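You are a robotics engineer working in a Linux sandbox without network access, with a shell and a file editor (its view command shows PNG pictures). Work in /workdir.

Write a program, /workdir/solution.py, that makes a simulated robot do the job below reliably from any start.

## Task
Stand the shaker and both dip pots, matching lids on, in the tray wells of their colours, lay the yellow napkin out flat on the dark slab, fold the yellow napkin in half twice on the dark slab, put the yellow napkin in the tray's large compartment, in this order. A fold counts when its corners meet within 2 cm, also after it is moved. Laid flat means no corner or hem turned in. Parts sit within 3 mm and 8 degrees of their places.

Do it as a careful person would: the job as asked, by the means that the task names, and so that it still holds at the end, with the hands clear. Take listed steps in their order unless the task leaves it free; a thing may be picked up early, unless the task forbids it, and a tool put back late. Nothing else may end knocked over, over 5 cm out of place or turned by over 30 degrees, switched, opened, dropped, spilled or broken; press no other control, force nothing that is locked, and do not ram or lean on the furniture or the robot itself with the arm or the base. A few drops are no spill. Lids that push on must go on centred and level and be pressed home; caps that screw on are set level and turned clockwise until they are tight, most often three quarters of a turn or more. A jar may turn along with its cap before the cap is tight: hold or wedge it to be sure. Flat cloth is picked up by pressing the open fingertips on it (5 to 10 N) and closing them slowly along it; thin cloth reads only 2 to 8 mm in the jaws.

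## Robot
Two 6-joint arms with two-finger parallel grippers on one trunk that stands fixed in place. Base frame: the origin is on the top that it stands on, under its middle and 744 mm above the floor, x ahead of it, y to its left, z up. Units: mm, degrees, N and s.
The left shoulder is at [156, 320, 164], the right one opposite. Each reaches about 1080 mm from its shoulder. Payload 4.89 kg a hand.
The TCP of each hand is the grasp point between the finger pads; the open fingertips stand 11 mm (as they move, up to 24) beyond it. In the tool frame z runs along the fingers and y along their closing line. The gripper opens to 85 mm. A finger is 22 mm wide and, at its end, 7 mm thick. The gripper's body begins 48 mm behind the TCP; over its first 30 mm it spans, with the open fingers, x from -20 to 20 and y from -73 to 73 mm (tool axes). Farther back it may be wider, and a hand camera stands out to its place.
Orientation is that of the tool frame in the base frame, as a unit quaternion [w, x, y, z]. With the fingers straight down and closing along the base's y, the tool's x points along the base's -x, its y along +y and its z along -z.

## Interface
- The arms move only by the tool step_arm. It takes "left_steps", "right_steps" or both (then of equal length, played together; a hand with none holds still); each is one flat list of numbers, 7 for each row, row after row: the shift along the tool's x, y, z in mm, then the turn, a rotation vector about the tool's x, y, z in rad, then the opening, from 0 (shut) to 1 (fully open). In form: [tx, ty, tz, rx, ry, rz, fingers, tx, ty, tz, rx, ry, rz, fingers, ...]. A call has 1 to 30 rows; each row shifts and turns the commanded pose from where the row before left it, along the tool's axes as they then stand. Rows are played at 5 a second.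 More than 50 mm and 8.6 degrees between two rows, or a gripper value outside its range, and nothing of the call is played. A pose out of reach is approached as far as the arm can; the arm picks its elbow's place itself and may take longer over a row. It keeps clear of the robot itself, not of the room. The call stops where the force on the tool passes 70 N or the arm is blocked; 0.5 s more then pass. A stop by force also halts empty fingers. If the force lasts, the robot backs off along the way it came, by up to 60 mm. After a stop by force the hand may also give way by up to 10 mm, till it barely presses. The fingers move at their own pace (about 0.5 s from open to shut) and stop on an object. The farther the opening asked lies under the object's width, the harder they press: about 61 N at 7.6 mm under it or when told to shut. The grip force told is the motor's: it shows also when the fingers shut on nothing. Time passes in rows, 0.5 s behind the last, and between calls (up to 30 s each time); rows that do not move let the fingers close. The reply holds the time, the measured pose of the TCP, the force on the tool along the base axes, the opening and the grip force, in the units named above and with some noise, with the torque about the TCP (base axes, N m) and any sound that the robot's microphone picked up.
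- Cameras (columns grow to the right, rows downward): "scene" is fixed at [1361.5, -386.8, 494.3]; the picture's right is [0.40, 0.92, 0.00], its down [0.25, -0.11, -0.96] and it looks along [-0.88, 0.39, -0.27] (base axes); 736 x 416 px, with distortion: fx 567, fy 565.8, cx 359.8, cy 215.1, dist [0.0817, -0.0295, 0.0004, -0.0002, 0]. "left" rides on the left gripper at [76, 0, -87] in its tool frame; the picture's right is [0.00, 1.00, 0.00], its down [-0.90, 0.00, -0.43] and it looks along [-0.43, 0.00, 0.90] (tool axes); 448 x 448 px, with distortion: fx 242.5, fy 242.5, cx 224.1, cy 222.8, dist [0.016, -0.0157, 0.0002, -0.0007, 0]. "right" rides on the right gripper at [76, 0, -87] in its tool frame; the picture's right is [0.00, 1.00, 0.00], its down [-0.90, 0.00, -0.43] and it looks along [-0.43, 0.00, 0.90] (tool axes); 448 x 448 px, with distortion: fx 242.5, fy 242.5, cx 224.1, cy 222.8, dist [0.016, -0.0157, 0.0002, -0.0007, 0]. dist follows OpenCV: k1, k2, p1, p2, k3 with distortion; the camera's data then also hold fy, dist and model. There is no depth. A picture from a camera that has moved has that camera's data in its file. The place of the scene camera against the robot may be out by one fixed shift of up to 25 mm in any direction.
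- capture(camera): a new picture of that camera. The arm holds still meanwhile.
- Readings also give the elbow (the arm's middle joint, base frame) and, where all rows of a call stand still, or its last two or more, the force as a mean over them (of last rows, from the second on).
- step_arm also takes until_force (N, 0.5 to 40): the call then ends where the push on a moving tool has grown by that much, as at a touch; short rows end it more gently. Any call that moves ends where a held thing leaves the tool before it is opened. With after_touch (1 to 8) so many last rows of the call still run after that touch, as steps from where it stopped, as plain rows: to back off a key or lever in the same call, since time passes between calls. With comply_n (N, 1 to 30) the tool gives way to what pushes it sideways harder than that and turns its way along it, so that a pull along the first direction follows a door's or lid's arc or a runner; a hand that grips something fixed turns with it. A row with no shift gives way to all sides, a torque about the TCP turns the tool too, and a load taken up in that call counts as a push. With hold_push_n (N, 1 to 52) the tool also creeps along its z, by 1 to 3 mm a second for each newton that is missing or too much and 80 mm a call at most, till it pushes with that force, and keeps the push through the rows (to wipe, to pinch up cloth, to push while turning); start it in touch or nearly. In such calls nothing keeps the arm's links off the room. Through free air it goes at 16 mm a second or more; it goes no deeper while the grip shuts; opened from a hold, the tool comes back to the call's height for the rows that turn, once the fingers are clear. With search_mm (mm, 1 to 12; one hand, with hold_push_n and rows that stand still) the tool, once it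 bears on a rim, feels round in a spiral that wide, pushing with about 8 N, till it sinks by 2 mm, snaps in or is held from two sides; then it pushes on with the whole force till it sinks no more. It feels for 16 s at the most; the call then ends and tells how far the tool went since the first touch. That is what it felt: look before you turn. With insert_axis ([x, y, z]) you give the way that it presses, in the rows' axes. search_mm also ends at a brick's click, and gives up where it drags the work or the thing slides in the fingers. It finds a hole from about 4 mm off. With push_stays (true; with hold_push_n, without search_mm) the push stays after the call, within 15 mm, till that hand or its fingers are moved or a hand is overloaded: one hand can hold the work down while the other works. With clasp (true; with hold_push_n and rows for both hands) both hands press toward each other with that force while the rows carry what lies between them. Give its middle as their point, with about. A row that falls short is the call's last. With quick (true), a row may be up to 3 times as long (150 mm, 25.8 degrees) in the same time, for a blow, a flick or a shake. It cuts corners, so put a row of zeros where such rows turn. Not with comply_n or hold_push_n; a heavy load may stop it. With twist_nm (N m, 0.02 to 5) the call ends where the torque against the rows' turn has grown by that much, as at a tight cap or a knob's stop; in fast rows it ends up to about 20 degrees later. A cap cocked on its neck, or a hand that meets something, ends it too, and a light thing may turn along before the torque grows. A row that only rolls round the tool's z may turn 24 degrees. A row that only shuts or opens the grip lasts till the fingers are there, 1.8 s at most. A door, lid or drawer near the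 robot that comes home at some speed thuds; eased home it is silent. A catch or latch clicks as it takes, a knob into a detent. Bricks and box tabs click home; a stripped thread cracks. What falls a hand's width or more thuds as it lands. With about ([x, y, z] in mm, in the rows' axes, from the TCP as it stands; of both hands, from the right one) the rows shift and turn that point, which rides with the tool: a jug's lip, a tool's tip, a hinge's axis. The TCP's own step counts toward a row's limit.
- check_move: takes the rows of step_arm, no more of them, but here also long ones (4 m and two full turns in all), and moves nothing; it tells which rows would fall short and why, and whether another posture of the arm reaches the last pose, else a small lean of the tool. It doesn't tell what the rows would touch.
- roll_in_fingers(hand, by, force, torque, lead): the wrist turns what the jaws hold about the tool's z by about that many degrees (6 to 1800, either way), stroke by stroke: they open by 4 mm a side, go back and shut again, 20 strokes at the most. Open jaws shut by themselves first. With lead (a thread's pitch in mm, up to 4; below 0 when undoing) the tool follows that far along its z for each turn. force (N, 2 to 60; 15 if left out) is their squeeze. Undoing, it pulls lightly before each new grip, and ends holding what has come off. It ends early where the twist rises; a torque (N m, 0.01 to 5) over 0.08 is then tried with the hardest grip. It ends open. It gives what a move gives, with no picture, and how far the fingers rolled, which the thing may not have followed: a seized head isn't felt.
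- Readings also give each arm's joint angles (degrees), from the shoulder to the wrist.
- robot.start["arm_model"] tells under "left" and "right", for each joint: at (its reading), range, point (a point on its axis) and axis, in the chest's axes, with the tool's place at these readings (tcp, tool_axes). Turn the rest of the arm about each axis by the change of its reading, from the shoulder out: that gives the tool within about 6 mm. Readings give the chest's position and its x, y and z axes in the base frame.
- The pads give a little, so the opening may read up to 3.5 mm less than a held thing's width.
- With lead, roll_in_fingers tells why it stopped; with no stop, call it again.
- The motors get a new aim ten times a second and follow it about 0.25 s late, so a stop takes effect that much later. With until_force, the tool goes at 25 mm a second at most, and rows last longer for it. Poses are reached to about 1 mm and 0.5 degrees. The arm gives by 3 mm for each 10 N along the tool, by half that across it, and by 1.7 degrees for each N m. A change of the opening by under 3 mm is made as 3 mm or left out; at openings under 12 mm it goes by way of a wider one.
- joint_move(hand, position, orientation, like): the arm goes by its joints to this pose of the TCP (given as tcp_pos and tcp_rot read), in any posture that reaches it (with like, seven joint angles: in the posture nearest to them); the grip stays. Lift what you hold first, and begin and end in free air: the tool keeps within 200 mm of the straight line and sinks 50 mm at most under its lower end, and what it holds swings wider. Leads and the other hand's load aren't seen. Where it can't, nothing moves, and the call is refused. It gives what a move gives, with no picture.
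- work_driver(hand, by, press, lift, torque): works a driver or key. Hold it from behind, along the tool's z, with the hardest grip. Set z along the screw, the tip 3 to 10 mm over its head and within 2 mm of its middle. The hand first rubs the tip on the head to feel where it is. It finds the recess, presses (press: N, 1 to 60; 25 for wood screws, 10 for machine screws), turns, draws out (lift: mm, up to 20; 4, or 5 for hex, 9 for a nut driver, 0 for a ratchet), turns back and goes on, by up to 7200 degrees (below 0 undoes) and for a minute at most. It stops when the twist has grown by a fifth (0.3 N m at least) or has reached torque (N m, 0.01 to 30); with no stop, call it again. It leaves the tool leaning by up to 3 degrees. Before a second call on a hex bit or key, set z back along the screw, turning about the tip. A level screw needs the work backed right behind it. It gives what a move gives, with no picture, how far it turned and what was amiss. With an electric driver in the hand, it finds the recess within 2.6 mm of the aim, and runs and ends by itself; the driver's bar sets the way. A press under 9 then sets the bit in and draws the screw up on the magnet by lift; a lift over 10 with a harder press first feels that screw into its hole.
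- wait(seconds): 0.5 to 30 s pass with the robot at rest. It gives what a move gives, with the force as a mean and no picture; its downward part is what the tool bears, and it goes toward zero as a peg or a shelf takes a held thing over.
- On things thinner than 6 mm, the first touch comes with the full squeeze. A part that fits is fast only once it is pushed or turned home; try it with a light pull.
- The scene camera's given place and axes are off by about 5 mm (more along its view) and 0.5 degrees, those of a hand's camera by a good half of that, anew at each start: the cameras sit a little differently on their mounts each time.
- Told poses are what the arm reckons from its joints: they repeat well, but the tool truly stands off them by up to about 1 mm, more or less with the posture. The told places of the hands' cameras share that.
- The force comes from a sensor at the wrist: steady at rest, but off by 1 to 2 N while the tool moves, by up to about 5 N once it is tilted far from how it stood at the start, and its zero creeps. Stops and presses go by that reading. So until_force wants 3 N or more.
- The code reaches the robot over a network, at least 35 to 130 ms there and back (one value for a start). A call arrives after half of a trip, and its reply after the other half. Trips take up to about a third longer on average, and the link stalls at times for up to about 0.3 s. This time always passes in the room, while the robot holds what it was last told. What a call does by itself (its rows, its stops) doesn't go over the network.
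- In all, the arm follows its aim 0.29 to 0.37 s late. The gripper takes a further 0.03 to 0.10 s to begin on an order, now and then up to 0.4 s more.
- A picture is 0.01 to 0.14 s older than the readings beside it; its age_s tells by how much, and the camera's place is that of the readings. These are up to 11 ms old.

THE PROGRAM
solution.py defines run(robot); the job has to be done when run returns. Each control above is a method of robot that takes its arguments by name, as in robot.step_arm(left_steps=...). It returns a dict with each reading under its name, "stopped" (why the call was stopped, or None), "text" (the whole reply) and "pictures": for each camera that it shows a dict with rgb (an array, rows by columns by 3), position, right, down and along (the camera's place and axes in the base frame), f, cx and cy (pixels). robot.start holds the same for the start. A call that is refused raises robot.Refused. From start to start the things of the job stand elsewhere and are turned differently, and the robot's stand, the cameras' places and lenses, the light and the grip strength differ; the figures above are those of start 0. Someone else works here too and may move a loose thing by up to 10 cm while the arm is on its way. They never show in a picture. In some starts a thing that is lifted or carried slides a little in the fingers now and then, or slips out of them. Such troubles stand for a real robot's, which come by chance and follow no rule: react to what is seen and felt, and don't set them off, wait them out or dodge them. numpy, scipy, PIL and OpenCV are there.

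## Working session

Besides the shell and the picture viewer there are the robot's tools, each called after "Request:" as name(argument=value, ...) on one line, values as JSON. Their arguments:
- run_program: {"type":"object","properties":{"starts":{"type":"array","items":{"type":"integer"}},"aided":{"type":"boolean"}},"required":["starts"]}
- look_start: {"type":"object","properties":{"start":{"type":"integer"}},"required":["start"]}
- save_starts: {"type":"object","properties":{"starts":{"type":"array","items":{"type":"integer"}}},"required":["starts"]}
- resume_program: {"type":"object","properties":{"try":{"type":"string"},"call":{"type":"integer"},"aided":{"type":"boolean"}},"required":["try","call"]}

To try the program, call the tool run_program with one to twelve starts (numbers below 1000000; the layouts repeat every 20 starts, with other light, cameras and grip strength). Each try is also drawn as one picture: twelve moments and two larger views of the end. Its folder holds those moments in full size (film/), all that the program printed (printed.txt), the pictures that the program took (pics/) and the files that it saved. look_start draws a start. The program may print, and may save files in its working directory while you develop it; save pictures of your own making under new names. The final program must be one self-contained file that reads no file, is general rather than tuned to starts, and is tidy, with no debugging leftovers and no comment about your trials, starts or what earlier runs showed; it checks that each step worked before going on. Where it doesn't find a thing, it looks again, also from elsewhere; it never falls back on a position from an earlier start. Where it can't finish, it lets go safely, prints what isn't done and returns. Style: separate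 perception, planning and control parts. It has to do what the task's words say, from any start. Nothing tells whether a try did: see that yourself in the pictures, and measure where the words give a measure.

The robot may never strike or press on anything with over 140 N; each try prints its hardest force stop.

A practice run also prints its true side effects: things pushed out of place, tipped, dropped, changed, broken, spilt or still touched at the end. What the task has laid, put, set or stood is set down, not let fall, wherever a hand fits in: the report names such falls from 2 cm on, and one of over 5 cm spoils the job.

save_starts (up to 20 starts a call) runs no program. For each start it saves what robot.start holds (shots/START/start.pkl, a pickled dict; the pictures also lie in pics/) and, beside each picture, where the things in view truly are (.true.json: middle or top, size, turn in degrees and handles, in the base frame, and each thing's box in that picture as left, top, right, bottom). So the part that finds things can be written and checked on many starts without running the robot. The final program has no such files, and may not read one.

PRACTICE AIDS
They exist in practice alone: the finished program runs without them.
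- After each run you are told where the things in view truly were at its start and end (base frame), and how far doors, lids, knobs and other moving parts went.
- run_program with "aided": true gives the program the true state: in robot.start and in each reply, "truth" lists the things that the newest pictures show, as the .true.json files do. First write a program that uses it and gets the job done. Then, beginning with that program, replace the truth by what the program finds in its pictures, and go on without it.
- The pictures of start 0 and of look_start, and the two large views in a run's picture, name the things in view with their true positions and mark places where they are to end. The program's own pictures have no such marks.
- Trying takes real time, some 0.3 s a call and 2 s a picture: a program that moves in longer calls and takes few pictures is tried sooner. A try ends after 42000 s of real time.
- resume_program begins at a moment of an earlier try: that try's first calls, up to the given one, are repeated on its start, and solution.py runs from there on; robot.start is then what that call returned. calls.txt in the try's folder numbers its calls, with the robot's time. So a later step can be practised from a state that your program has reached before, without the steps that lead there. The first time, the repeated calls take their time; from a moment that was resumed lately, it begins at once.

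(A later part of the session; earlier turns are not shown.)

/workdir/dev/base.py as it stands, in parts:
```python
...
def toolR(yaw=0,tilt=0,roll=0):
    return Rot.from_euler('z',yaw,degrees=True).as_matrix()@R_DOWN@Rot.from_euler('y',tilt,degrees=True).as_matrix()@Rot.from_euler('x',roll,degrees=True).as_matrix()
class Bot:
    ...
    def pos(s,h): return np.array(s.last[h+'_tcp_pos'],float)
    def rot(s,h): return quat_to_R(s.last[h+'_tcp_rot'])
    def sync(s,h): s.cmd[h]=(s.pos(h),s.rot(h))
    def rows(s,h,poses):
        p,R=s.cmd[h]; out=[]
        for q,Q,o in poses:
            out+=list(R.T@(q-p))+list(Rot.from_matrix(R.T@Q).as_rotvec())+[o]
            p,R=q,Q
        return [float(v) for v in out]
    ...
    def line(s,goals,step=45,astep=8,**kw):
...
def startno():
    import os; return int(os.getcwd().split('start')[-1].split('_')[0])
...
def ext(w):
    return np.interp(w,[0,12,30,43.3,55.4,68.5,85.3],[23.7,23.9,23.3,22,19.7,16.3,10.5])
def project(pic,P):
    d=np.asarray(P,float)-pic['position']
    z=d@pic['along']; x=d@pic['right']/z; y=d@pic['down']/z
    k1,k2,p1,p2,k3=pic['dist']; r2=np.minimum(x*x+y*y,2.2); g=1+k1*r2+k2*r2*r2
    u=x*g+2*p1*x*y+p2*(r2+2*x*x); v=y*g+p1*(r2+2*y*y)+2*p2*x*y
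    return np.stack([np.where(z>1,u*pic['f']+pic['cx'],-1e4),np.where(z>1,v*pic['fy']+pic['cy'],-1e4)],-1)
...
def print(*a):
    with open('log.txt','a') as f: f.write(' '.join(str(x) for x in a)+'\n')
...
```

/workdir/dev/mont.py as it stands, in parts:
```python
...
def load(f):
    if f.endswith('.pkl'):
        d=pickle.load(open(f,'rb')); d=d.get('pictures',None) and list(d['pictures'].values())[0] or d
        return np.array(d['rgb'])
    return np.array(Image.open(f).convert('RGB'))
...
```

Request:
run_program(starts=[9,29,49,69,89,109], aided=true)

```text
start 9: the program ran to its end; ended at 25 s after 18 calls; force stops 0; side effects: none; picture: runs/007_start9/film.png
truly, at the start (base frame, mm): bamboo tasting tray middle [323.0, 432.0, 1.0], turned -102.0 degrees; salsa pot middle [409.0, -265.0, 12.0], turned -143.0 degrees; salsa pot lid middle [321.0, -407.0, 4.0], turned 134.0 degrees; guacamole pot middle [431.0, -389.0, 12.0], turned 157.0 degrees; guacamole pot lid middle [156.0, -314.0, 4.0], turned 41.0 degrees; pepper shaker middle [313.0, -288.0, 21.0], turned 127.0 degrees; yellow napkin middle [323.0, 13.0, -4.0], its own corners [[328.0, 116.0, -9.0], [461.0, 162.0, -9.0], [391.0, 68.0, -7.0], [277.0, -161.0, -8.0]], 43% lying open; dark slab top [313.0, 25.0, -10.0], turned -96.0 degrees; tray's large compartment top [278.0, 441.0, -3.0], turned -102.0 degrees
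truly, at the end (base frame, mm): bamboo tasting tray middle [323.0, 432.0, 1.0], turned -102.0 degrees; salsa pot middle [409.0, -265.0, 12.0], turned -143.0 degrees; salsa pot lid middle [321.0, -407.0, 4.0], turned 134.0 degrees; guacamole pot middle [431.0, -389.0, 12.0], turned 157.0 degrees; guacamole pot lid middle [156.0, -314.0, 4.0], turned 41.0 degrees; pepper shaker middle [313.0, -288.0, 21.0], turned 127.0 degrees; yellow napkin middle [323.0, 13.0, -4.0], its own corners [[328.0, 116.0, -9.0], [461.0, 162.0, -9.0], [391.0, 68.0, -7.0], [277.0, -161.0, -8.0]], 43% lying open; dark slab top [313.0, 25.0, -10.0], turned -96.0 degrees; tray's large compartment top [278.0, 441.0, -3.0], turned -102.0 degrees

start 29: the program ran to its end; ended at 25 s after 18 calls; force stops 0; side effects: tt napkin is still touched; picture: runs/007_start29/film.png
truly, at the start (base frame, mm): bamboo tasting tray middle [323.0, 432.0, 1.0], turned -102.0 degrees; salsa pot middle [409.0, -265.0, 12.0], turned -143.0 degrees; salsa pot lid middle [322.0, -407.0, 4.0], turned 134.0 degrees; guacamole pot middle [431.0, -389.0, 12.0], turned 157.0 degrees; guacamole pot lid middle [156.0, -314.0, 4.0], turned 41.0 degrees; pepper shaker middle [313.0, -288.0, 21.0], turned 127.0 degrees; yellow napkin middle [323.0, 13.0, -4.0], its own corners [[328.0, 116.0, -9.0], [461.0, 163.0, -9.0], [391.0, 68.0, -7.0], [277.0, -161.0, -8.0]], 43% lying open; dark slab top [313.0, 25.0, -10.0], turned -96.0 degrees; tray's large compartment top [278.0, 441.0, -3.0], turned -102.0 degrees
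truly, at the end (base frame, mm): bamboo tasting tray middle [323.0, 432.0, 1.0], turned -102.0 degrees; salsa pot middle [409.0, -265.0, 12.0], turned -143.0 degrees; salsa pot lid middle [322.0, -407.0, 4.0], turned 134.0 degrees; guacamole pot middle [431.0, -389.0, 12.0], turned 157.0 degrees; guacamole pot lid middle [156.0, -314.0, 4.0], turned 41.0 degrees; pepper shaker middle [313.0, -288.0, 21.0], turned 127.0 degrees; yellow napkin middle [338.0, 27.0, 2.0], its own corners [[348.0, 129.0, -1.0], [453.0, 152.0, 55.0], [406.0, 77.0, 10.0], [290.0, -143.0, -8.0]], 39% lying open; dark slab top [313.0, 25.0, -10.0], turned -96.0 degrees; tray's large compartment top [278.0, 441.0, -3.0], turned -102.0 degrees

start 49: the program ran to its end; ended at 19 s after 15 calls; force stops 0; side effects: tt napkin is still touched; picture: runs/007_start49/film.png
truly, at the start (base frame, mm): bamboo tasting tray middle [323.0, 432.0, 1.0], turned -102.0 degrees; salsa pot middle [409.0, -265.0, 12.0], turned -143.0 degrees; salsa pot lid middle [321.0, -407.0, 4.0], turned 134.0 degrees; guacamole pot middle [431.0, -389.0, 12.0], turned 157.0 degrees; guacamole pot lid middle [156.0, -314.0, 4.0], turned 41.0 degrees; pepper shaker middle [313.0, -288.0, 21.0], turned 127.0 degrees; yellow napkin middle [323.0, 13.0, -4.0], its own corners [[328.0, 116.0, -9.0], [461.0, 162.0, -9.0], [391.0, 68.0, -7.0], [277.0, -161.0, -8.0]], 43% lying open; dark slab top [313.0, 25.0, -10.0], turned -96.0 degrees; tray's large compartment top [278.0, 441.0, -3.0], turned -102.0 degrees
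truly, at the end (base frame, mm): bamboo tasting tray middle [323.0, 432.0, 1.0], turned -102.0 degrees; salsa pot middle [409.0, -265.0, 12.0], turned -143.0 degrees; salsa pot lid middle [321.0, -407.0, 4.0], turned 134.0 degrees; guacamole pot middle [431.0, -389.0, 12.0], turned 157.0 degrees; guacamole pot lid middle [156.0, -314.0, 4.0], turned 41.0 degrees; pepper shaker middle [313.0, -288.0, 21.0], turned 127.0 degrees; yellow napkin middle [342.0, 37.0, 6.0], its own corners [[339.0, 138.0, 10.0], [460.0, 141.0, 48.0], [402.0, 95.0, 20.0], [313.0, -135.0, -8.0]], 38% lying open; dark slab top [313.0, 25.0, -10.0], turned -96.0 degrees; tray's large compartment top [278.0, 441.0, -3.0], turned -102.0 degrees

start 69: the program ran to its end; ended at 37 s after 18 calls; force stops 0; side effects: tt napkin is still touched; picture: runs/007_start69/film.png
truly, at the start (base frame, mm): bamboo tasting tray middle [323.0, 432.0, 1.0], turned -102.0 degrees; salsa pot middle [409.0, -265.0, 12.0], turned -143.0 degrees; salsa pot lid middle [322.0, -407.0, 4.0], turned 134.0 degrees; guacamole pot middle [431.0, -389.0, 12.0], turned 157.0 degrees; guacamole pot lid middle [156.0, -314.0, 4.0], turned 41.0 degrees; pepper shaker middle [313.0, -288.0, 21.0], turned 127.0 degrees; yellow napkin middle [323.0, 13.0, -4.0], its own corners [[328.0, 116.0, -9.0], [461.0, 163.0, -9.0], [391.0, 68.0, -7.0], [277.0, -161.0, -8.0]], 43% lying open; dark slab top [313.0, 25.0, -10.0], turned -96.0 degrees; tray's large compartment top [278.0, 441.0, -3.0], turned -102.0 degrees
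truly, at the end (base frame, mm): bamboo tasting tray middle [323.0, 432.0, 1.0], turned -102.0 degrees; salsa pot middle [409.0, -265.0, 12.0], turned -143.0 degrees; salsa pot lid middle [322.0, -407.0, 4.0], turned 134.0 degrees; guacamole pot middle [431.0, -389.0, 12.0], turned 157.0 degrees; guacamole pot lid middle [156.0, -314.0, 4.0], turned 41.0 degrees; pepper shaker middle [313.0, -288.0, 21.0], turned 127.0 degrees; yellow napkin middle [342.0, 39.0, 6.0], its own corners [[339.0, 138.0, 16.0], [461.0, 143.0, 46.0], [403.0, 96.0, 18.0], [313.0, -132.0, -8.0]], 38% lying open; dark slab top [313.0, 25.0, -10.0], turned -96.0 degrees; tray's large compartment top [278.0, 441.0, -3.0], turned -102.0 degrees

start 89: the program ran to its end; ended at 19 s after 15 calls; force stops 0; side effects: tt napkin is still touched; picture: runs/007_start89/film.png
truly, at the start (base frame, mm): bamboo tasting tray middle [323.0, 432.0, 1.0], turned -102.0 degrees; salsa pot middle [409.0, -265.0, 12.0], turned -143.0 degrees; salsa pot lid middle [321.0, -407.0, 4.0], turned 134.0 degrees; guacamole pot middle [431.0, -389.0, 12.0], turned 157.0 degrees; guacamole pot lid middle [156.0, -314.0, 4.0], turned 41.0 degrees; pepper shaker middle [313.0, -288.0, 21.0], turned 127.0 degrees; yellow napkin middle [323.0, 13.0, -4.0], its own corners [[328.0, 116.0, -9.0], [461.0, 162.0, -9.0], [391.0, 68.0, -7.0], [277.0, -161.0, -8.0]], 43% lying open; dark slab top [313.0, 25.0, -10.0], turned -96.0 degrees; tray's large compartment top [278.0, 441.0, -3.0], turned -102.0 degrees
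truly, at the end (base frame, mm): bamboo tasting tray middle [323.0, 432.0, 1.0], turned -102.0 degrees; salsa pot middle [409.0, -265.0, 12.0], turned -143.0 degrees; salsa pot lid middle [321.0, -407.0, 4.0], turned 134.0 degrees; guacamole pot middle [431.0, -389.0, 12.0], turned 157.0 degrees; guacamole pot lid middle [156.0, -314.0, 4.0], turned 41.0 degrees; pepper shaker middle [313.0, -288.0, 21.0], turned 127.0 degrees; yellow napkin middle [343.0, 39.0, 8.0], its own corners [[340.0, 138.0, 20.0], [461.0, 142.0, 46.0], [403.0, 93.0, 25.0], [313.0, -132.0, -8.0]], 38% lying open; dark slab top [313.0, 25.0, -10.0], turned -96.0 degrees; tray's large compartment top [278.0, 441.0, -3.0], turned -102.0 degrees

start 109: the program ran to its end; ended at 25 s after 17 calls; force stops 0; side effects: tt napkin is still touched; picture: runs/007_start109/film.png
truly, at the start (base frame, mm): bamboo tasting tray middle [323.0, 432.0, 1.0], turned -102.0 degrees; salsa pot middle [409.0, -265.0, 12.0], turned -143.0 degrees; salsa pot lid middle [322.0, -407.0, 4.0], turned 134.0 degrees; guacamole pot middle [431.0, -389.0, 12.0], turned 157.0 degrees; guacamole pot lid middle [156.0, -314.0, 4.0], turned 41.0 degrees; pepper shaker middle [313.0, -288.0, 21.0], turned 127.0 degrees; yellow napkin middle [323.0, 13.0, -4.0], its own corners [[328.0, 116.0, -9.0], [461.0, 163.0, -9.0], [391.0, 68.0, -7.0], [277.0, -161.0, -8.0]], 43% lying open; dark slab top [313.0, 25.0, -10.0], turned -96.0 degrees; tray's large compartment top [278.0, 441.0, -3.0], turned -102.0 degrees
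truly, at the end (base frame, mm): bamboo tasting tray middle [323.0, 432.0, 1.0], turned -102.0 degrees; salsa pot middle [409.0, -265.0, 12.0], turned -143.0 degrees; salsa pot lid middle [322.0, -407.0, 4.0], turned 134.0 degrees; guacamole pot middle [431.0, -389.0, 12.0], turned 157.0 degrees; guacamole pot lid middle [156.0, -314.0, 4.0], turned 41.0 degrees; pepper shaker middle [313.0, -288.0, 21.0], turned 127.0 degrees; yellow napkin middle [342.0, 37.0, 4.0], its own corners [[345.0, 140.0, -3.0], [460.0, 141.0, 47.0], [405.0, 92.0, 15.0], [305.0, -137.0, -8.0]], 37% lying open; dark slab top [313.0, 25.0, -10.0], turned -96.0 degrees; tray's large compartment top [278.0, 441.0, -3.0], turned -102.0 degrees
```

```bash
cd /workdir; for s in 9 29 49 69 89 109; do echo == $s; tail -n +3 runs/007_start$s/log.txt; done
```

```text
== 9
touch t 9.1 z 13.8 Fz 0.9 w 38.3 g 0.0 stopped in row 5 (left hand): the force on the tool changed 
press t 10.2 z 13.6 Fz 2.7 w 38.3 g 0.0 
30 t 11.4 z 14.4 Fz 4.7 w 30.5 g 0.0 
22 t 13.1 z 15.3 Fz 5.9 w 20.0 g 0.1 
14 t 14.2 z 15.5 Fz 6.1 w 13.5 g 0.1 
0 t 15.9 z 15.1 Fz 6.0 w 0.0 g 50.1 
0 t 16.9 z 15.1 Fz 5.9 w 0.0 g 50.1 
0 t 17.8 z 15.1 Fz 5.9 w 0.0 g 49.7 
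wait t 19.4 z 15.1 Fz 5.8 w 0.0 g 49.8 
wait t 21.0 z 15.1 Fz 5.9 w 0.0 g 48.9 
up t 22.0 z 24.8 Fz -0.1 w 0.0 g 49.4 
again t 22.9 z 25.0 Fz -0.1 w 0.0 g 49.2 
up t 24.9 z 84.5 Fz -0.2 w 0.0 g 49.5 
   napkin [[328.0, 116.0, -9.0], [461.0, 162.0, -9.0], [391.0, 68.0, -7.0], [277.0, -161.0, -8.0]] top 16.0 open 0.43
15.286018371582031
== 29
touch t 6.8 z 15.1 Fz 1.5 w 37.7 g 0.3 stopped in row 5 (left hand): the force on the tool changed 
press t 7.9 z 14.8 Fz 2.9 w 37.7 g 0.2 
30 t 9.0 z 15.8 Fz 5.9 w 28.1 g 1.2 
22 t 10.0 z 16.2 Fz 4.5 w 21.1 g 0.7 
14 t 11.1 z 16.5 Fz 5.0 w 13.2 g 0.6 
0 t 16.8 z 16.5 Fz 4.7 w 4.1 g 3.7 
0 t 17.6 z 16.5 Fz 4.8 w 4.1 g 3.6 
0 t 18.5 z 16.5 Fz 4.5 w 4.1 g 4.6 
wait t 20.0 z 16.5 Fz 4.5 w 4.1 g 4.0 
wait t 21.6 z 16.5 Fz 4.8 w 4.1 g 3.9 
up t 23.1 z 26.0 Fz -0.4 w 1.7 g 38.2 
again t 24.0 z 26.0 Fz -0.6 w 1.7 g 37.8 
up t 25.1 z 86.1 Fz -0.8 w 1.7 g 37.7 
   napkin [[348.0, 129.0, -1.0], [453.0, 152.0, 55.0], [406.0, 77.0, 10.0], [290.0, -143.0, -8.0]] top 66.0 open 0.39
40.551241397857666
== 49
touch t 7.4 z 14.3 Fz 1.1 w 38.1 g 0.4 stopped in row 5 (left hand): the force on the tool changed 
press t 8.6 z 14.2 Fz 4.9 w 38.1 g 0.7 
0 t 10.3 z 15.8 Fz 5.7 w 1.7 g 71.1 
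0 t 11.3 z 15.8 Fz 5.6 w 1.7 g 71.1 
0 t 12.3 z 15.8 Fz 5.7 w 1.7 g 70.8 
wait t 13.9 z 15.8 Fz 5.6 w 1.7 g 70.8 
wait t 15.5 z 15.8 Fz 5.3 w 1.7 g 71.3 
up t 16.7 z 24.9 Fz -0.8 w 1.7 g 70.7 
again t 17.7 z 25.6 Fz -1.2 w 1.7 g 70.5 
up t 18.9 z 85.1 Fz -0.7 w 1.7 g 71.1 
   napkin [[339.0, 138.0, 9.0], [460.0, 141.0, 47.0], [402.0, 95.0, 19.0], [313.0, -135.0, -8.0]] top 74.0 open 0.38
27.24416470527649
== 69
touch t 7.5 z 14.5 Fz 0.8 w 38.4 g 0.1 stopped in row 5 (left hand): the force on the tool changed 
press t 8.6 z 14.3 Fz 5.0 w 38.4 g 1.1 
30 t 11.1 z 15.5 Fz 5.5 w 28.0 g 0.4 
22 t 16.8 z 15.8 Fz 5.8 w 22.1 g 0.3 
14 t 22.5 z 16.2 Fz 6.3 w 12.8 g 0.0 
8 t 28.2 z 16.1 Fz 6.1 w 7.7 g 0.0 
0 t 29.4 z 16.0 Fz 5.9 w 1.9 g 34.3 
0 t 30.3 z 16.0 Fz 6.3 w 1.9 g 34.4 
wait t 31.9 z 16.0 Fz 5.8 w 1.9 g 34.2 
wait t 33.5 z 16.0 Fz 6.1 w 1.9 g 34.1 
up t 34.6 z 25.5 Fz -0.3 w 1.9 g 34.0 
again t 35.5 z 25.6 Fz -0.4 w 1.9 g 33.8 
up t 36.6 z 85.6 Fz -1.1 w 1.9 g 34.4 
   napkin [[338.0, 138.0, 16.0], [461.0, 143.0, 46.0], [403.0, 96.0, 18.0], [313.0, -132.0, -8.0]] top 74.0 open 0.38
67.9256010055542
== 89
touch t 7.7 z 14.9 Fz 1.1 w 38.4 g 0.0 stopped in row 5 (left hand): the force on the tool changed 
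press t 8.8 z 14.9 Fz 4.8 w 38.4 g 0.5 
14 t 10.3 z 16.4 Fz 5.3 w 11.6 g 0.1 
ease t 11.3 z 18.7 Fz 0.3 w 11.6 g 0.0 
shut t 12.6 z 19.0 Fz 0.0 w 2.0 g 48.5 
wait t 14.2 z 19.0 Fz -0.3 w 2.0 g 49.4 
wait t 15.8 z 19.0 Fz -0.2 w 2.0 g 48.9 
up t 16.8 z 25.7 Fz -0.1 w 2.0 g 48.6 
again t 17.7 z 25.7 Fz -0.2 w 2.0 g 48.5 
up t 18.8 z 85.7 Fz -0.6 w 2.0 g 48.5 
   napkin [[340.0, 138.0, 20.0], [461.0, 142.0, 46.0], [403.0, 94.0, 25.0], [313.0, -132.0, -8.0]] top 76.0 open 0.38
27.48401951789856
== 109
touch t 7.6 z 13.7 Fz 0.9 w 38.4 g 0.4 stopped in row 5 (left hand): the force on the tool changed 
press t 8.7 z 13.6 Fz 4.7 w 38.4 g 0.4 
30 t 9.8 z 14.7 Fz 5.3 w 28.5 g 0.3 
22 t 10.9 z 14.9 Fz 5.4 w 20.9 g 0.2 
14 t 16.6 z 15.0 Fz 5.6 w 10.6 g 0.3 
ease t 17.5 z 15.2 Fz 1.1 w 10.6 g 0.4 
shut t 18.8 z 15.2 Fz 0.5 w 1.9 g 40.7 
wait t 20.4 z 15.2 Fz 0.7 w 1.9 g 40.7 
wait t 22.0 z 15.2 Fz 0.9 w 1.9 g 41.0 
up t 22.9 z 24.2 Fz -0.9 w 1.9 g 41.1 
again t 23.8 z 24.1 Fz -0.8 w 1.9 g 40.6 
up t 24.9 z 84.9 Fz -0.8 w 1.9 g 41.1 
   napkin [[345.0, 140.0, -3.0], [460.0, 141.0, 47.0], [405.0, 92.0, 15.0], [305.0, -137.0, -8.0]] top 71.0 open 0.37
40.641063928604126
```

```bash
cd /workdir
cat > dev/e6.py <<'E'
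def run(robot):
    b=Bot(robot); t0=time.time()
    b.line({'right':([400,-300,250],toolR(0)),'left':([400,450,250],toolR(0))})
    def chk(h,poses):
        r=robot.check_move(**{h+'_steps':b.rows(h,[(np.array(p,float),R,1) for p,R in poses])}); print(poses[-1][0],{k:v for k,v in r.items() if k!='text'},r['text'])
    chk('right',[([400,-200,100],toolR(0))])
    chk('right',[([187,-247,150],toolR(0)),([187,-247,20],toolR(0))])
    chk('right',[([187,-247,150],toolR(180-20)),([187,-247,20],toolR(180-20))])
    chk('right',[([400,400,250],toolR(0))])
    chk('right',[([300,0,250],toolR(0)),([0,0,250],toolR(0))])
    chk('right',[([1100,-300,250],toolR(0))])
    chk('right',[([400,-300,250],toolR(100)),([400,-300,250],toolR(200)),([400,-300,250],toolR(300))])
    chk('right',[([400,-300,-50],toolR(0))])
    print(time.time()-t0, robot.wait(seconds=0.5)['time'], b.last['time'])
E
cat dev/base.py dev/e6.py > solution.py
cat > dev/pole.py <<'E'
import pickle,numpy as np,cv2,sys
sys.path.insert(0,'dev'); from base import project
ims=[]
for s in (18,13,11,7):
    p=pickle.load(open(f'shots/{s}/start.pkl','rb'))['pictures']['scene']; im=cv2.resize(p['rgb'],None,fx=2,fy=2,interpolation=cv2.INTER_CUBIC)
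    for x in (-100,0,100):
        for z in range(0,600,100):
            u=project(p,[x,0,z])*2+.5; cv2.circle(im,tuple(int(a) for a in u),2,(255,0,0) if x==0 else (0,255,0),-1)
    u=project(p,[0,0,0])*2; x0=int(max(0,u[0]-190)); ims.append(im[:640,x0:x0+380])
cv2.imwrite('dev/a.png',np.hstack(ims)[...,::-1])
E
python3 dev/pole.py
```

```text
(no output)
```

Request:
run_program(starts=[9], aided=true)

```text
start 9: the program ran to its end; ended at 4 s after 10 calls; force stops 0; side effects: none; picture: runs/008_start9/film.png
truly, at the start (base frame, mm): bamboo tasting tray middle [323.0, 432.0, 1.0], turned -102.0 degrees; salsa pot middle [409.0, -265.0, 12.0], turned -143.0 degrees; salsa pot lid middle [321.0, -407.0, 4.0], turned 134.0 degrees; guacamole pot middle [431.0, -389.0, 12.0], turned 157.0 degrees; guacamole pot lid middle [156.0, -314.0, 4.0], turned 41.0 degrees; pepper shaker middle [313.0, -288.0, 21.0], turned 127.0 degrees; yellow napkin middle [323.0, 13.0, -4.0], its own corners [[328.0, 116.0, -9.0], [461.0, 162.0, -9.0], [391.0, 68.0, -7.0], [277.0, -161.0, -8.0]], 43% lying open; dark slab top [313.0, 25.0, -10.0], turned -96.0 degrees; tray's large compartment top [278.0, 441.0, -3.0], turned -102.0 degrees
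truly, at the end (base frame, mm): bamboo tasting tray middle [323.0, 432.0, 1.0], turned -102.0 degrees; salsa pot middle [409.0, -265.0, 12.0], turned -143.0 degrees; salsa pot lid middle [321.0, -407.0, 4.0], turned 134.0 degrees; guacamole pot middle [431.0, -389.0, 12.0], turned 157.0 degrees; guacamole pot lid middle [156.0, -314.0, 4.0], turned 41.0 degrees; pepper shaker middle [313.0, -288.0, 21.0], turned 127.0 degrees; yellow napkin middle [323.0, 13.0, -4.0], its own corners [[328.0, 116.0, -9.0], [461.0, 162.0, -9.0], [391.0, 68.0, -7.0], [277.0, -161.0, -8.0]], 43% lying open; dark slab top [313.0, 25.0, -10.0], turned -96.0 degrees; tray's large compartment top [278.0, 441.0, -3.0], turned -102.0 degrees
```

```bash
cd /workdir; cat runs/008_start9/log.txt
```

```text
[400, -200, 100] {'stopped': None, 'every row is in reach': '', 'truth': [{'name': 'bamboo tasting tray', 'centre': [323.0, 432.0, 1.0], 'size': [247.0, 340.0, 21.0], 'yaw': -102.0, 'tilt': 0, 'foot_top_z': [-10.0, 11.0]}, {'name': 'salsa pot', 'centre': [409.0, -265.0, 12.0], 'size': [58.0, 58.0, 43.0], 'yaw': -143.0, 'tilt': 0, 'foot_top_z': [-10.0, 34.0]}, {'name': 'salsa pot lid', 'centre': [321.0, -407.0, 4.0], 'size': [58.0, 58.0, 28.0], 'yaw': 134.0, 'tilt': 0, 'foot_top_z': [-10.0, 18.0]}, {'name': 'guacamole pot', 'centre': [431.0, -389.0, 12.0], 'size': [58.0, 58.0, 43.0], 'yaw': 157.0, 'tilt': 0, 'foot_top_z': [-10.0, 34.0]}, {'name': 'guacamole pot lid', 'centre': [156.0, -314.0, 4.0], 'size': [58.0, 58.0, 28.0], 'yaw': 41.0, 'tilt': 0, 'foot_top_z': [-10.0, 18.0]}, {'name': 'pepper shaker', 'centre': [313.0, -288.0, 21.0], 'size': [51.0, 51.0, 62.0], 'yaw': 127.0, 'tilt': 0, 'foot_top_z': [-10.0, 52.0]}, {'name': 'yellow napkin', 'centre': [323.0, 13.0, -4.0], 'corners': [[461.0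, 162.0, -9.0], [287.0, 145.0, -1.0], [225.0, -142.0, 0.0], [277.0, -161.0, -8.0]], 'top_z': 16.0, 'own_corners': [[328.0, 116.0, -9.0], [461.0, 162.0, -9.0], [391.0, 68.0, -7.0], [277.0, -161.0, -8.0]], 'lies_open': 0.43}, {'name': 'dark slab', 'top': [313.0, 25.0, -10.0], 'size': [420.0, 420.0], 'yaw': -96.0}, {'name': "tray's large compartment", 'top': [278.0, 441.0, -3.0], 'size': [233.0, 235.0], 'yaw': -102.0}], 'pictures': {}} every row is in reach
[187, -247, 20] {'stopped': None, 'right hand would fall short': "row 2 (row 2: the arm would meet the robot's body; short by 93.0 mm and 0.0 degrees; no clear posture reaches the last pose from here; it does with the tool turned by [-15.0, 0.0, 0.0] degrees about the base axes)", 'truth': [{'name': 'bamboo tasting tray', 'centre': [323.0, 432.0, 1.0], 'size': [247.0, 340.0, 21.0], 'yaw': -102.0, 'tilt': 0, 'foot_top_z': [-10.0, 11.0]}, {'name': 'salsa pot', 'centre': [409.0, -265.0, 12.0], 'size': [58.0, 58.0, 43.0], 'yaw': -143.0, 'tilt': 0, 'foot_top_z': [-10.0, 34.0]}, {'name': 'salsa pot lid', 'centre': [321.0, -407.0, 4.0], 'size': [58.0, 58.0, 28.0], 'yaw': 134.0, 'tilt': 0, 'foot_top_z': [-10.0, 18.0]}, {'name': 'guacamole pot', 'centre': [431.0, -389.0, 12.0], 'size': [58.0, 58.0, 43.0], 'yaw': 157.0, 'tilt': 0, 'foot_top_z': [-10.0, 34.0]}, {'name': 'guacamole pot lid', 'centre': [156.0, -314.0, 4.0], 'size': [58.0, 58.0, 28.0], 'yaw': 41.0, 'tilt': 0, 'foot_top_z': [-10.0, 18.0]}, {'name': 'pepper shaker', 'centre': [313.0, -288.0, 21.0], 'size': [51.0, 51.0, 62.0], 'yaw': 127.0, 'tilt': 0, 'foot_top_z': [-10.0, 52.0]}, {'name': 'yellow napkin', 'centre': [323.0, 13.0, -4.0], 'corners': [[461.0, 162.0, -9.0], [287.0, 145.0, -1.0], [225.0, -142.0, 0.0], [277.0, -161.0, -8.0]], 'top_z': 16.0, 'own_corners': [[328.0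, 116.0, -9.0], [461.0, 162.0, -9.0], [391.0, 68.0, -7.0], [277.0, -161.0, -8.0]], 'lies_open': 0.43}, {'name': 'dark slab', 'top': [313.0, 25.0, -10.0], 'size': [420.0, 420.0], 'yaw': -96.0}, {'name': "tray's large compartment", 'top': [278.0, 441.0, -3.0], 'size': [233.0, 235.0], 'yaw': -102.0}], 'pictures': {}} right hand would fall short: row 2 (row 2: the arm would meet the robot's body; short by 93.0 mm and 0.0 degrees; no clear posture reaches the last pose from here; it does with the tool turned by [-15.0, 0.0, 0.0] degrees about the base axes)
[187, -247, 20] {'stopped': None, 'right hand would fall short': "row 2 (row 2: the arm would meet the robot's body; short by 42.0 mm and 0.0 degrees; no clear posture reaches the last pose from here; it does with the tool turned by [-5.0, -14.0, 0.0] degrees about the base axes)", 'truth': [{'name': 'bamboo tasting tray', 'centre': [323.0, 432.0, 1.0], 'size': [247.0, 340.0, 21.0], 'yaw': -102.0, 'tilt': 0, 'foot_top_z': [-10.0, 11.0]}, {'name': 'salsa pot', 'centre': [409.0, -265.0, 12.0], 'size': [58.0, 58.0, 43.0], 'yaw': -143.0, 'tilt': 0, 'foot_top_z': [-10.0, 34.0]}, {'name': 'salsa pot lid', 'centre': [321.0, -407.0, 4.0], 'size': [58.0, 58.0, 28.0], 'yaw': 134.0, 'tilt': 0, 'foot_top_z': [-10.0, 18.0]}, {'name': 'guacamole pot', 'centre': [431.0, -389.0, 12.0], 'size': [58.0, 58.0, 43.0], 'yaw': 157.0, 'tilt': 0, 'foot_top_z': [-10.0, 34.0]}, {'name': 'guacamole pot lid', 'centre': [156.0, -314.0, 4.0], 'size': [58.0, 58.0, 28.0], 'yaw': 41.0, 'tilt': 0, 'foot_top_z': [-10.0, 18.0]}, {'name': 'pepper shaker', 'centre': [313.0, -288.0, 21.0], 'size': [51.0, 51.0, 62.0], 'yaw': 127.0, 'tilt': 0, 'foot_top_z': [-10.0, 52.0]}, {'name': 'yellow napkin', 'centre': [323.0, 13.0, -4.0], 'corners': [[461.0, 162.0, -9.0], [287.0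, 145.0, -1.0], [225.0, -142.0, 0.0], [277.0, -161.0, -8.0]], 'top_z': 16.0, 'own_corners': [[328.0, 116.0, -9.0], [461.0, 162.0, -9.0], [391.0, 68.0, -7.0], [277.0, -161.0, -8.0]], 'lies_open': 0.43}, {'name': 'dark slab', 'top': [313.0, 25.0, -10.0], 'size': [420.0, 420.0], 'yaw': -96.0}, {'name': "tray's large compartment", 'top': [278.0, 441.0, -3.0], 'size': [233.0, 235.0], 'yaw': -102.0}], 'pictures': {}} right hand would fall short: row 2 (row 2: the arm would meet the robot's body; short by 42.0 mm and 0.0 degrees; no clear posture reaches the last pose from here; it does with the tool turned by [-5.0, -14.0, 0.0] degrees about the base axes)
[400, 400, 250] {'stopped': None, 'right hand would fall short': 'row 1 (row 1: the arm would meet the other arm; short by 43.0 mm and 0.0 degrees; no clear posture reaches the last pose from here; it does with the tool turned by [30.0, 0.0, 0.0] degrees about the base axes)', 'truth': [{'name': 'bamboo tasting tray', 'centre': [323.0, 432.0, 1.0], 'size': [247.0, 340.0, 21.0], 'yaw': -102.0, 'tilt': 0, 'foot_top_z': [-10.0, 11.0]}, {'name': 'salsa pot', 'centre': [409.0, -265.0, 12.0], 'size': [58.0, 58.0, 43.0], 'yaw': -143.0, 'tilt': 0, 'foot_top_z': [-10.0, 34.0]}, {'name': 'salsa pot lid', 'centre': [321.0, -407.0, 4.0], 'size': [58.0, 58.0, 28.0], 'yaw': 134.0, 'tilt': 0, 'foot_top_z': [-10.0, 18.0]}, {'name': 'guacamole pot', 'centre': [431.0, -389.0, 12.0], 'size': [58.0, 58.0, 43.0], 'yaw': 157.0, 'tilt': 0, 'foot_top_z': [-10.0, 34.0]}, {'name': 'guacamole pot lid', 'centre': [156.0, -314.0, 4.0], 'size': [58.0, 58.0, 28.0], 'yaw': 41.0, 'tilt': 0, 'foot_top_z': [-10.0, 18.0]}, {'name': 'pepper shaker', 'centre': [313.0, -288.0, 21.0], 'size': [51.0, 51.0, 62.0], 'yaw': 127.0, 'tilt': 0, 'foot_top_z': [-10.0, 52.0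]}, {'name': 'yellow napkin', 'centre': [323.0, 13.0, -4.0], 'corners': [[461.0, 162.0, -9.0], [287.0, 145.0, -1.0], [225.0, -142.0, 0.0], [277.0, -161.0, -8.0]], 'top_z': 16.0, 'own_corners': [[328.0, 116.0, -9.0], [461.0, 162.0, -9.0], [391.0, 68.0, -7.0], [277.0, -161.0, -8.0]], 'lies_open': 0.43}, {'name': 'dark slab', 'top': [313.0, 25.0, -10.0], 'size': [420.0, 420.0], 'yaw': -96.0}, {'name': "tray's large compartment", 'top': [278.0, 441.0, -3.0], 'size': [233.0, 235.0], 'yaw': -102.0}], 'pictures': {}} right hand would fall short: row 1 (row 1: the arm would meet the other arm; short by 43.0 mm and 0.0 degrees; no clear posture reaches the last pose from here; it does with the tool turned by [30.0, 0.0, 0.0] degrees about the base axes)
[0, 0, 250] {'stopped': None, 'right hand would fall short': "row 2 (row 2: the arm would meet the robot's body; short by 56.0 mm and 0.0 degrees; no clear posture reaches the last pose from here; it does with the tool turned by [-21.0, 21.0, 0.0] degrees about the base axes)", 'truth': [{'name': 'bamboo tasting tray', 'centre': [323.0, 432.0, 1.0], 'size': [247.0, 340.0, 21.0], 'yaw': -102.0, 'tilt': 0, 'foot_top_z': [-10.0, 11.0]}, {'name': 'salsa pot', 'centre': [409.0, -265.0, 12.0], 'size': [58.0, 58.0, 43.0], 'yaw': -143.0, 'tilt': 0, 'foot_top_z': [-10.0, 34.0]}, {'name': 'salsa pot lid', 'centre': [321.0, -407.0, 4.0], 'size': [58.0, 58.0, 28.0], 'yaw': 134.0, 'tilt': 0, 'foot_top_z': [-10.0, 18.0]}, {'name': 'guacamole pot', 'centre': [431.0, -389.0, 12.0], 'size': [58.0, 58.0, 43.0], 'yaw': 157.0, 'tilt': 0, 'foot_top_z': [-10.0, 34.0]}, {'name': 'guacamole pot lid', 'centre': [156.0, -314.0, 4.0], 'size': [58.0, 58.0, 28.0], 'yaw': 41.0, 'tilt': 0, 'foot_top_z': [-10.0, 18.0]}, {'name': 'pepper shaker', 'centre': [313.0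, -288.0, 21.0], 'size': [51.0, 51.0, 62.0], 'yaw': 127.0, 'tilt': 0, 'foot_top_z': [-10.0, 52.0]}, {'name': 'yellow napkin', 'centre': [323.0, 13.0, -4.0], 'corners': [[461.0, 162.0, -9.0], [287.0, 145.0, -1.0], [225.0, -142.0, 0.0], [277.0, -161.0, -8.0]], 'top_z': 16.0, 'own_corners': [[328.0, 116.0, -9.0], [461.0, 162.0, -9.0], [391.0, 68.0, -7.0], [277.0, -161.0, -8.0]], 'lies_open': 0.43}, {'name': 'dark slab', 'top': [313.0, 25.0, -10.0], 'size': [420.0, 420.0], 'yaw': -96.0}, {'name': "tray's large compartment", 'top': [278.0, 441.0, -3.0], 'size': [233.0, 235.0], 'yaw': -102.0}], 'pictures': {}} right hand would fall short: row 2 (row 2: the arm would meet the robot's body; short by 56.0 mm and 0.0 degrees; no clear posture reaches the last pose from here; it does with the tool turned by [-21.0, 21.0, 0.0] degrees about the base axes)
[1100, -300, 250] {'stopped': None, 'right hand would fall short': 'row 1 (row 1: joint 3 at its end (1 is at the shoulder); short by 189.0 mm and 0.0 degrees; no clear posture reaches the last pose from here)', 'truth': [{'name': 'bamboo tasting tray', 'centre': [323.0, 432.0, 1.0], 'size': [247.0, 340.0, 21.0], 'yaw': -102.0, 'tilt': 0, 'foot_top_z': [-10.0, 11.0]}, {'name': 'salsa pot', 'centre': [409.0, -265.0, 12.0], 'size': [58.0, 58.0, 43.0], 'yaw': -143.0, 'tilt': 0, 'foot_top_z': [-10.0, 34.0]}, {'name': 'salsa pot lid', 'centre': [321.0, -407.0, 4.0], 'size': [58.0, 58.0, 28.0], 'yaw': 134.0, 'tilt': 0, 'foot_top_z': [-10.0, 18.0]}, {'name': 'guacamole pot', 'centre': [431.0, -389.0, 12.0], 'size': [58.0, 58.0, 43.0], 'yaw': 157.0, 'tilt': 0, 'foot_top_z': [-10.0, 34.0]}, {'name': 'guacamole pot lid', 'centre': [156.0, -314.0, 4.0], 'size': [58.0, 58.0, 28.0], 'yaw': 41.0, 'tilt': 0, 'foot_top_z': [-10.0, 18.0]}, {'name':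 'pepper shaker', 'centre': [313.0, -288.0, 21.0], 'size': [51.0, 51.0, 62.0], 'yaw': 127.0, 'tilt': 0, 'foot_top_z': [-10.0, 52.0]}, {'name': 'yellow napkin', 'centre': [323.0, 13.0, -4.0], 'corners': [[461.0, 162.0, -9.0], [287.0, 145.0, -1.0], [225.0, -142.0, 0.0], [277.0, -161.0, -8.0]], 'top_z': 16.0, 'own_corners': [[328.0, 116.0, -9.0], [461.0, 162.0, -9.0], [391.0, 68.0, -7.0], [277.0, -161.0, -8.0]], 'lies_open': 0.43}, {'name': 'dark slab', 'top': [313.0, 25.0, -10.0], 'size': [420.0, 420.0], 'yaw': -96.0}, {'name': "tray's large compartment", 'top': [278.0, 441.0, -3.0], 'size': [233.0, 235.0], 'yaw': -102.0}], 'pictures': {}} right hand would fall short: row 1 (row 1: joint 3 at its end (1 is at the shoulder); short by 189.0 mm and 0.0 degrees; no clear posture reaches the last pose from here)
[400, -300, 250] {'stopped': None, 'right hand would fall short': 'row 2, 3 (row 2: joint 6 at its end (1 is at the shoulder); short by 2.0 mm and 27.0 degrees; another posture of the arm reaches the last pose)', 'truth': [{'name': 'bamboo tasting tray', 'centre': [323.0, 432.0, 1.0], 'size': [247.0, 340.0, 21.0], 'yaw': -102.0, 'tilt': 0, 'foot_top_z': [-10.0, 11.0]}, {'name': 'salsa pot', 'centre': [409.0, -265.0, 12.0], 'size': [58.0, 58.0, 43.0], 'yaw': -143.0, 'tilt': 0, 'foot_top_z': [-10.0, 34.0]}, {'name': 'salsa pot lid', 'centre': [321.0, -407.0, 4.0], 'size': [58.0, 58.0, 28.0], 'yaw': 134.0, 'tilt': 0, 'foot_top_z': [-10.0, 18.0]}, {'name': 'guacamole pot', 'centre': [431.0, -389.0, 12.0], 'size': [58.0, 58.0, 43.0], 'yaw': 157.0, 'tilt': 0, 'foot_top_z': [-10.0, 34.0]}, {'name': 'guacamole pot lid', 'centre': [156.0, -314.0, 4.0], 'size': [58.0, 58.0, 28.0], 'yaw': 41.0, 'tilt': 0, 'foot_top_z': [-10.0, 18.0]}, {'name': 'pepper shaker', 'centre': [313.0, -288.0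, 21.0], 'size': [51.0, 51.0, 62.0], 'yaw': 127.0, 'tilt': 0, 'foot_top_z': [-10.0, 52.0]}, {'name': 'yellow napkin', 'centre': [323.0, 13.0, -4.0], 'corners': [[461.0, 162.0, -9.0], [287.0, 145.0, -1.0], [225.0, -142.0, 0.0], [277.0, -161.0, -8.0]], 'top_z': 16.0, 'own_corners': [[328.0, 116.0, -9.0], [461.0, 162.0, -9.0], [391.0, 68.0, -7.0], [277.0, -161.0, -8.0]], 'lies_open': 0.43}, {'name': 'dark slab', 'top': [313.0, 25.0, -10.0], 'size': [420.0, 420.0], 'yaw': -96.0}, {'name': "tray's large compartment", 'top': [278.0, 441.0, -3.0], 'size': [233.0, 235.0], 'yaw': -102.0}], 'pictures': {}} right hand would fall short: row 2, 3 (row 2: joint 6 at its end (1 is at the shoulder); short by 2.0 mm and 27.0 degrees; another posture of the arm reaches the last pose)
[400, -300, -50] {'stopped': None, 'every row is in reach': '', 'truth': [{'name': 'bamboo tasting tray', 'centre': [323.0, 432.0, 1.0], 'size': [247.0, 340.0, 21.0], 'yaw': -102.0, 'tilt': 0, 'foot_top_z': [-10.0, 11.0]}, {'name': 'salsa pot', 'centre': [409.0, -265.0, 12.0], 'size': [58.0, 58.0, 43.0], 'yaw': -143.0, 'tilt': 0, 'foot_top_z': [-10.0, 34.0]}, {'name': 'salsa pot lid', 'centre': [321.0, -407.0, 4.0], 'size': [58.0, 58.0, 28.0], 'yaw': 134.0, 'tilt': 0, 'foot_top_z': [-10.0, 18.0]}, {'name': 'guacamole pot', 'centre': [431.0, -389.0, 12.0], 'size': [58.0, 58.0, 43.0], 'yaw': 157.0, 'tilt': 0, 'foot_top_z': [-10.0, 34.0]}, {'name': 'guacamole pot lid', 'centre': [156.0, -314.0, 4.0], 'size': [58.0, 58.0, 28.0], 'yaw': 41.0, 'tilt': 0, 'foot_top_z': [-10.0, 18.0]}, {'name': 'pepper shaker', 'centre': [313.0, -288.0, 21.0], 'size': [51.0, 51.0, 62.0], 'yaw': 127.0, 'tilt': 0, 'foot_top_z': [-10.0, 52.0]}, {'name': 'yellow napkin', 'centre': [323.0, 13.0, -4.0], 'corners': [[461.0, 162.0, -9.0], [287.0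, 145.0, -1.0], [225.0, -142.0, 0.0], [277.0, -161.0, -8.0]], 'top_z': 16.0, 'own_corners': [[328.0, 116.0, -9.0], [461.0, 162.0, -9.0], [391.0, 68.0, -7.0], [277.0, -161.0, -8.0]], 'lies_open': 0.43}, {'name': 'dark slab', 'top': [313.0, 25.0, -10.0], 'size': [420.0, 420.0], 'yaw': -96.0}, {'name': "tray's large compartment", 'top': [278.0, 441.0, -3.0], 'size': [233.0, 235.0], 'yaw': -102.0}], 'pictures': {}} every row is in reach
2.2101616859436035 4.1 2.1
```

View /workdir/dev/a.png

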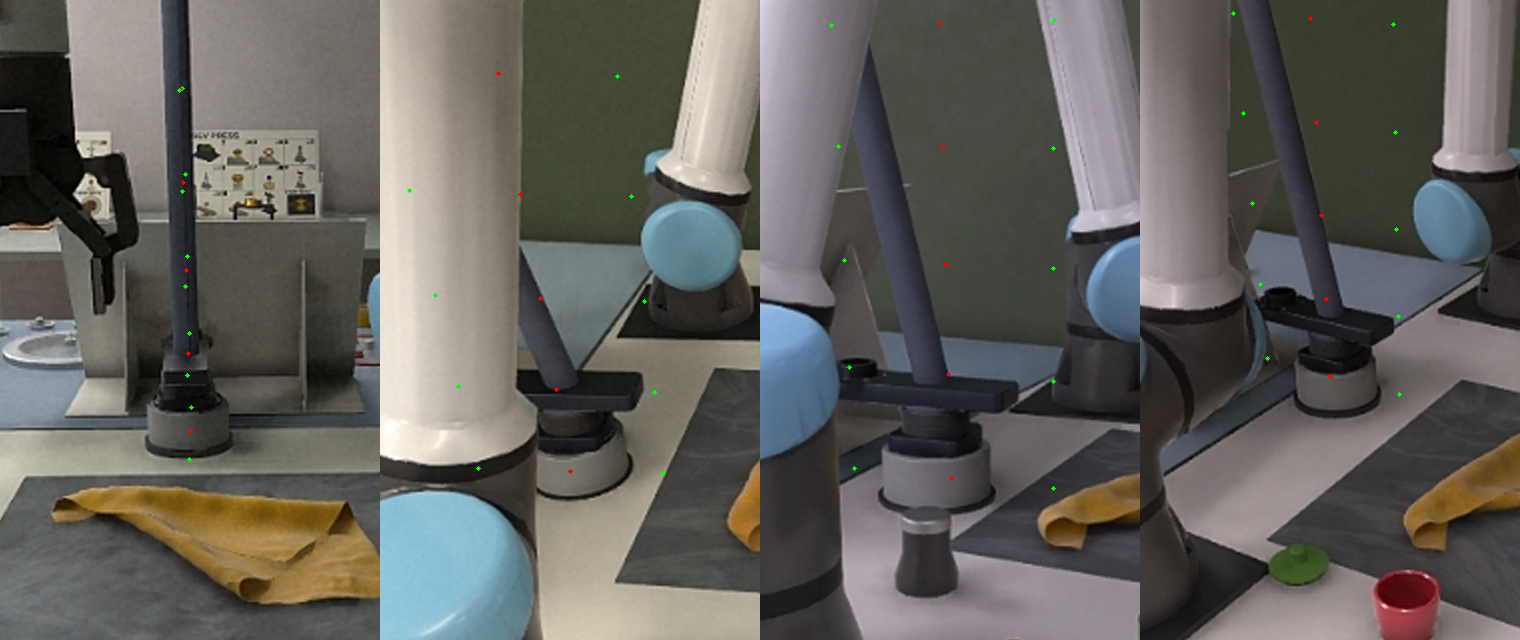

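```bash
cd /workdir
cat > dev/kin.py <<'E'
import numpy as np
SIDE={'right':1.0,'left':-1.0}
LIM=np.array([[-170,170],[-95,112],[2,164],[-66,273],[-170,170],[-175,175]],float)
def ik(h,p,R):
    """vectorised: p (...,3), R (...,3,3) -> q (...,6), frames"""
    m=np.array([1,SIDE[h],1.]); p=np.asarray(p,float)*m; xt=R[...,0]*m; zt=R[...,2]*m
    B=np.array([60,-420,164.]); Z=np.array([0,0,1.])
    W=p-242*zt; rel=W-B; rho=np.hypot(rel[...,0],rel[...,1])
    a=np.arctan2(rel[...,1],rel[...,0])-np.arcsin(np.clip(134/np.maximum(rho,1e-6),0,1))
    er=np.stack([np.cos(a),np.sin(a),0*a],-1); el=np.cross(Z,er)
    d=np.cross(zt,el); d/=np.linalg.norm(d,axis=-1,keepdims=True)+1e-12
    dot=lambda u,v:(u*v).sum(-1)
    q5=np.arccos(np.clip(dot(zt,el),-1,1)); q6=np.arctan2(dot(xt,np.cross(d,zt)),-dot(xt,d))
    P4=W-100*d-127*el; r=dot(P4-B,er); z=(P4-B)[...,2]
    c=(r*r+z*z-425**2-392**2)/(2*425*392); q3=np.arccos(np.clip(c,-1,1))
    q2=np.arctan2(r,z)-np.arctan2(392*np.sin(q3),425+392*np.cos(q3))
    q4=q2+q3+np.pi/2-((np.arctan2(dot(d,er),d[...,2])+np.pi/2)%(2*np.pi)-np.pi/2)
    q=np.degrees(np.stack([(a+np.pi)%(2*np.pi)-np.pi,q2,q3,q4,q5,q6],-1))
    ok=(rho>136)&(abs(c)<1)
    up=np.sin(q2)[...,None]*er+np.cos(q2)[...,None]*Z; E=B+425*up; yt=np.cross(zt,xt); B=B+0*E
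    caps={'shoulder':(B+38*el,B+158*el,60),'upper':(B+138*el,B+138*el+400*up,50),'elbow':(E+27*el,E+147*el,55),
      'fore':(E+7*el,P4,38),'w1':(P4-20*el,P4+120*el,40),'w2':(W-110*d,W+10*d,40),'w3':(W-20*zt,p-142*zt,40),
      'body':(p-142*zt,p-80*zt,40),'links':(p-55*zt-52*yt,p-55*zt+52*yt,22),'tips':(p-42*yt,p+42*yt,14),
      'cam':(p+76*xt-95*zt,p+76*xt-95*zt,28),'box':(p-55*xt-95*zt,p-55*xt-95*zt,25),'base':(B-164*Z,B+20*Z,60)}
    return q,ok,{k:(v[0]*m,v[1]*m,v[2]) for k,v in caps.items()}
POLE={'foot':([0,0,0],[0,0,40],50),'plate':([-90,0,90],[55,0,90],26),'shaft':([-5,0,100],[-170,0,800],18)}
def segdist(p1,q1,p2,q2):
    p1,q1,p2,q2=[np.asarray(v,float) for v in (p1,q1,p2,q2)]
    d1=q1-p1; d2=q2-p2; r=p1-p2; dot=lambda u,v:(u*v).sum(-1)
    a=dot(d1,d1)+1e-9; e=dot(d2,d2)+1e-9; f=dot(d2,r); c=dot(d1,r); b=dot(d1,d2)
    s=np.clip((b*f-c*e)/(a*e-b*b+1e-9),0,1); t=np.clip((b*s+f)/e,0,1); s=np.clip((b*t-c)/a,0,1)
    return np.linalg.norm(r+d1*s[...,None]-d2*t[...,None],axis=-1)
E
cat > dev/e7.py <<'E'
def run(robot):
    import re
    b=Bot(robot); k=startno()//20; rng=np.random.default_rng(k); out=[]
    h,o=('right','left') if k%2==0 else ('left','right'); sg=SIDE[h]
    other=[([400,450,250],0),([400,450,250],0),([420,100,100],0),([330,150,40],60)][k]
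    b.line({h:([420,-300*sg,250],toolR(0)),o:(np.array(other[0])*[1,sg,1],toolR(other[1]*sg))})
    p0,R0=b.pos(h),b.rot(h); b.sync(h)
    for i in range(500):
        if k<2:
            if i%3: a=rng.uniform(-60,110); r=rng.uniform(100,230); t=np.array([60+r*np.cos(np.radians(a)),-420+r*np.sin(np.radians(a)),rng.uniform(15,150)])
            else: t=np.array([rng.uniform(-100,120),rng.uniform(-150,100),rng.uniform(15,200)])
        else: t=np.array(other[0])+rng.uniform(-1,1,3)*[120,120,0]+[0,0,rng.uniform(-20,60)]
        t=t*[1,sg,1]
        R=Rot.from_rotvec(np.append(rng.normal(0,0.3,2),0)).as_matrix()@toolR(rng.uniform(-130,130))
        mid=np.array([t[0]+rng.uniform(100,250),t[1]+rng.uniform(-100,100)-(150*sg if k>1 else 0),t[2]+rng.uniform(0,150)])
        r=robot.check_move(**{h+'_steps':b.rows(h,[(p0,R,1),(mid,R,1),(t,R,1)])})
        out.append((h,p0,mid,t,R,r['text'],b.pos(o),b.rot(o)))
    pickle.dump(out,open('cm.pkl','wb'))
E
cat dev/base.py dev/kin.py dev/e7.py > solution.py
python3 - <<'E'
import pickle,numpy as np,cv2
ims=[]
for s,(x,y) in ((7,(590,90)),(11,(590,50)),(13,(555,70)),(9,(275,50))):
    p=pickle.load(open(f'shots/{s}/start.pkl','rb'))['pictures']['scene']['rgb']
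    y0=max(0,y-90); c=p[y0:y0+200,x-80:x+80]; ims.append(cv2.resize((255*(c/255.)**0.55).astype(np.uint8),None,fx=2.2,fy=2.2,interpolation=cv2.INTER_CUBIC))
cv2.imwrite('dev/a.png',np.hstack(ims)[...,::-1])
E
```

```text
(no output)
```

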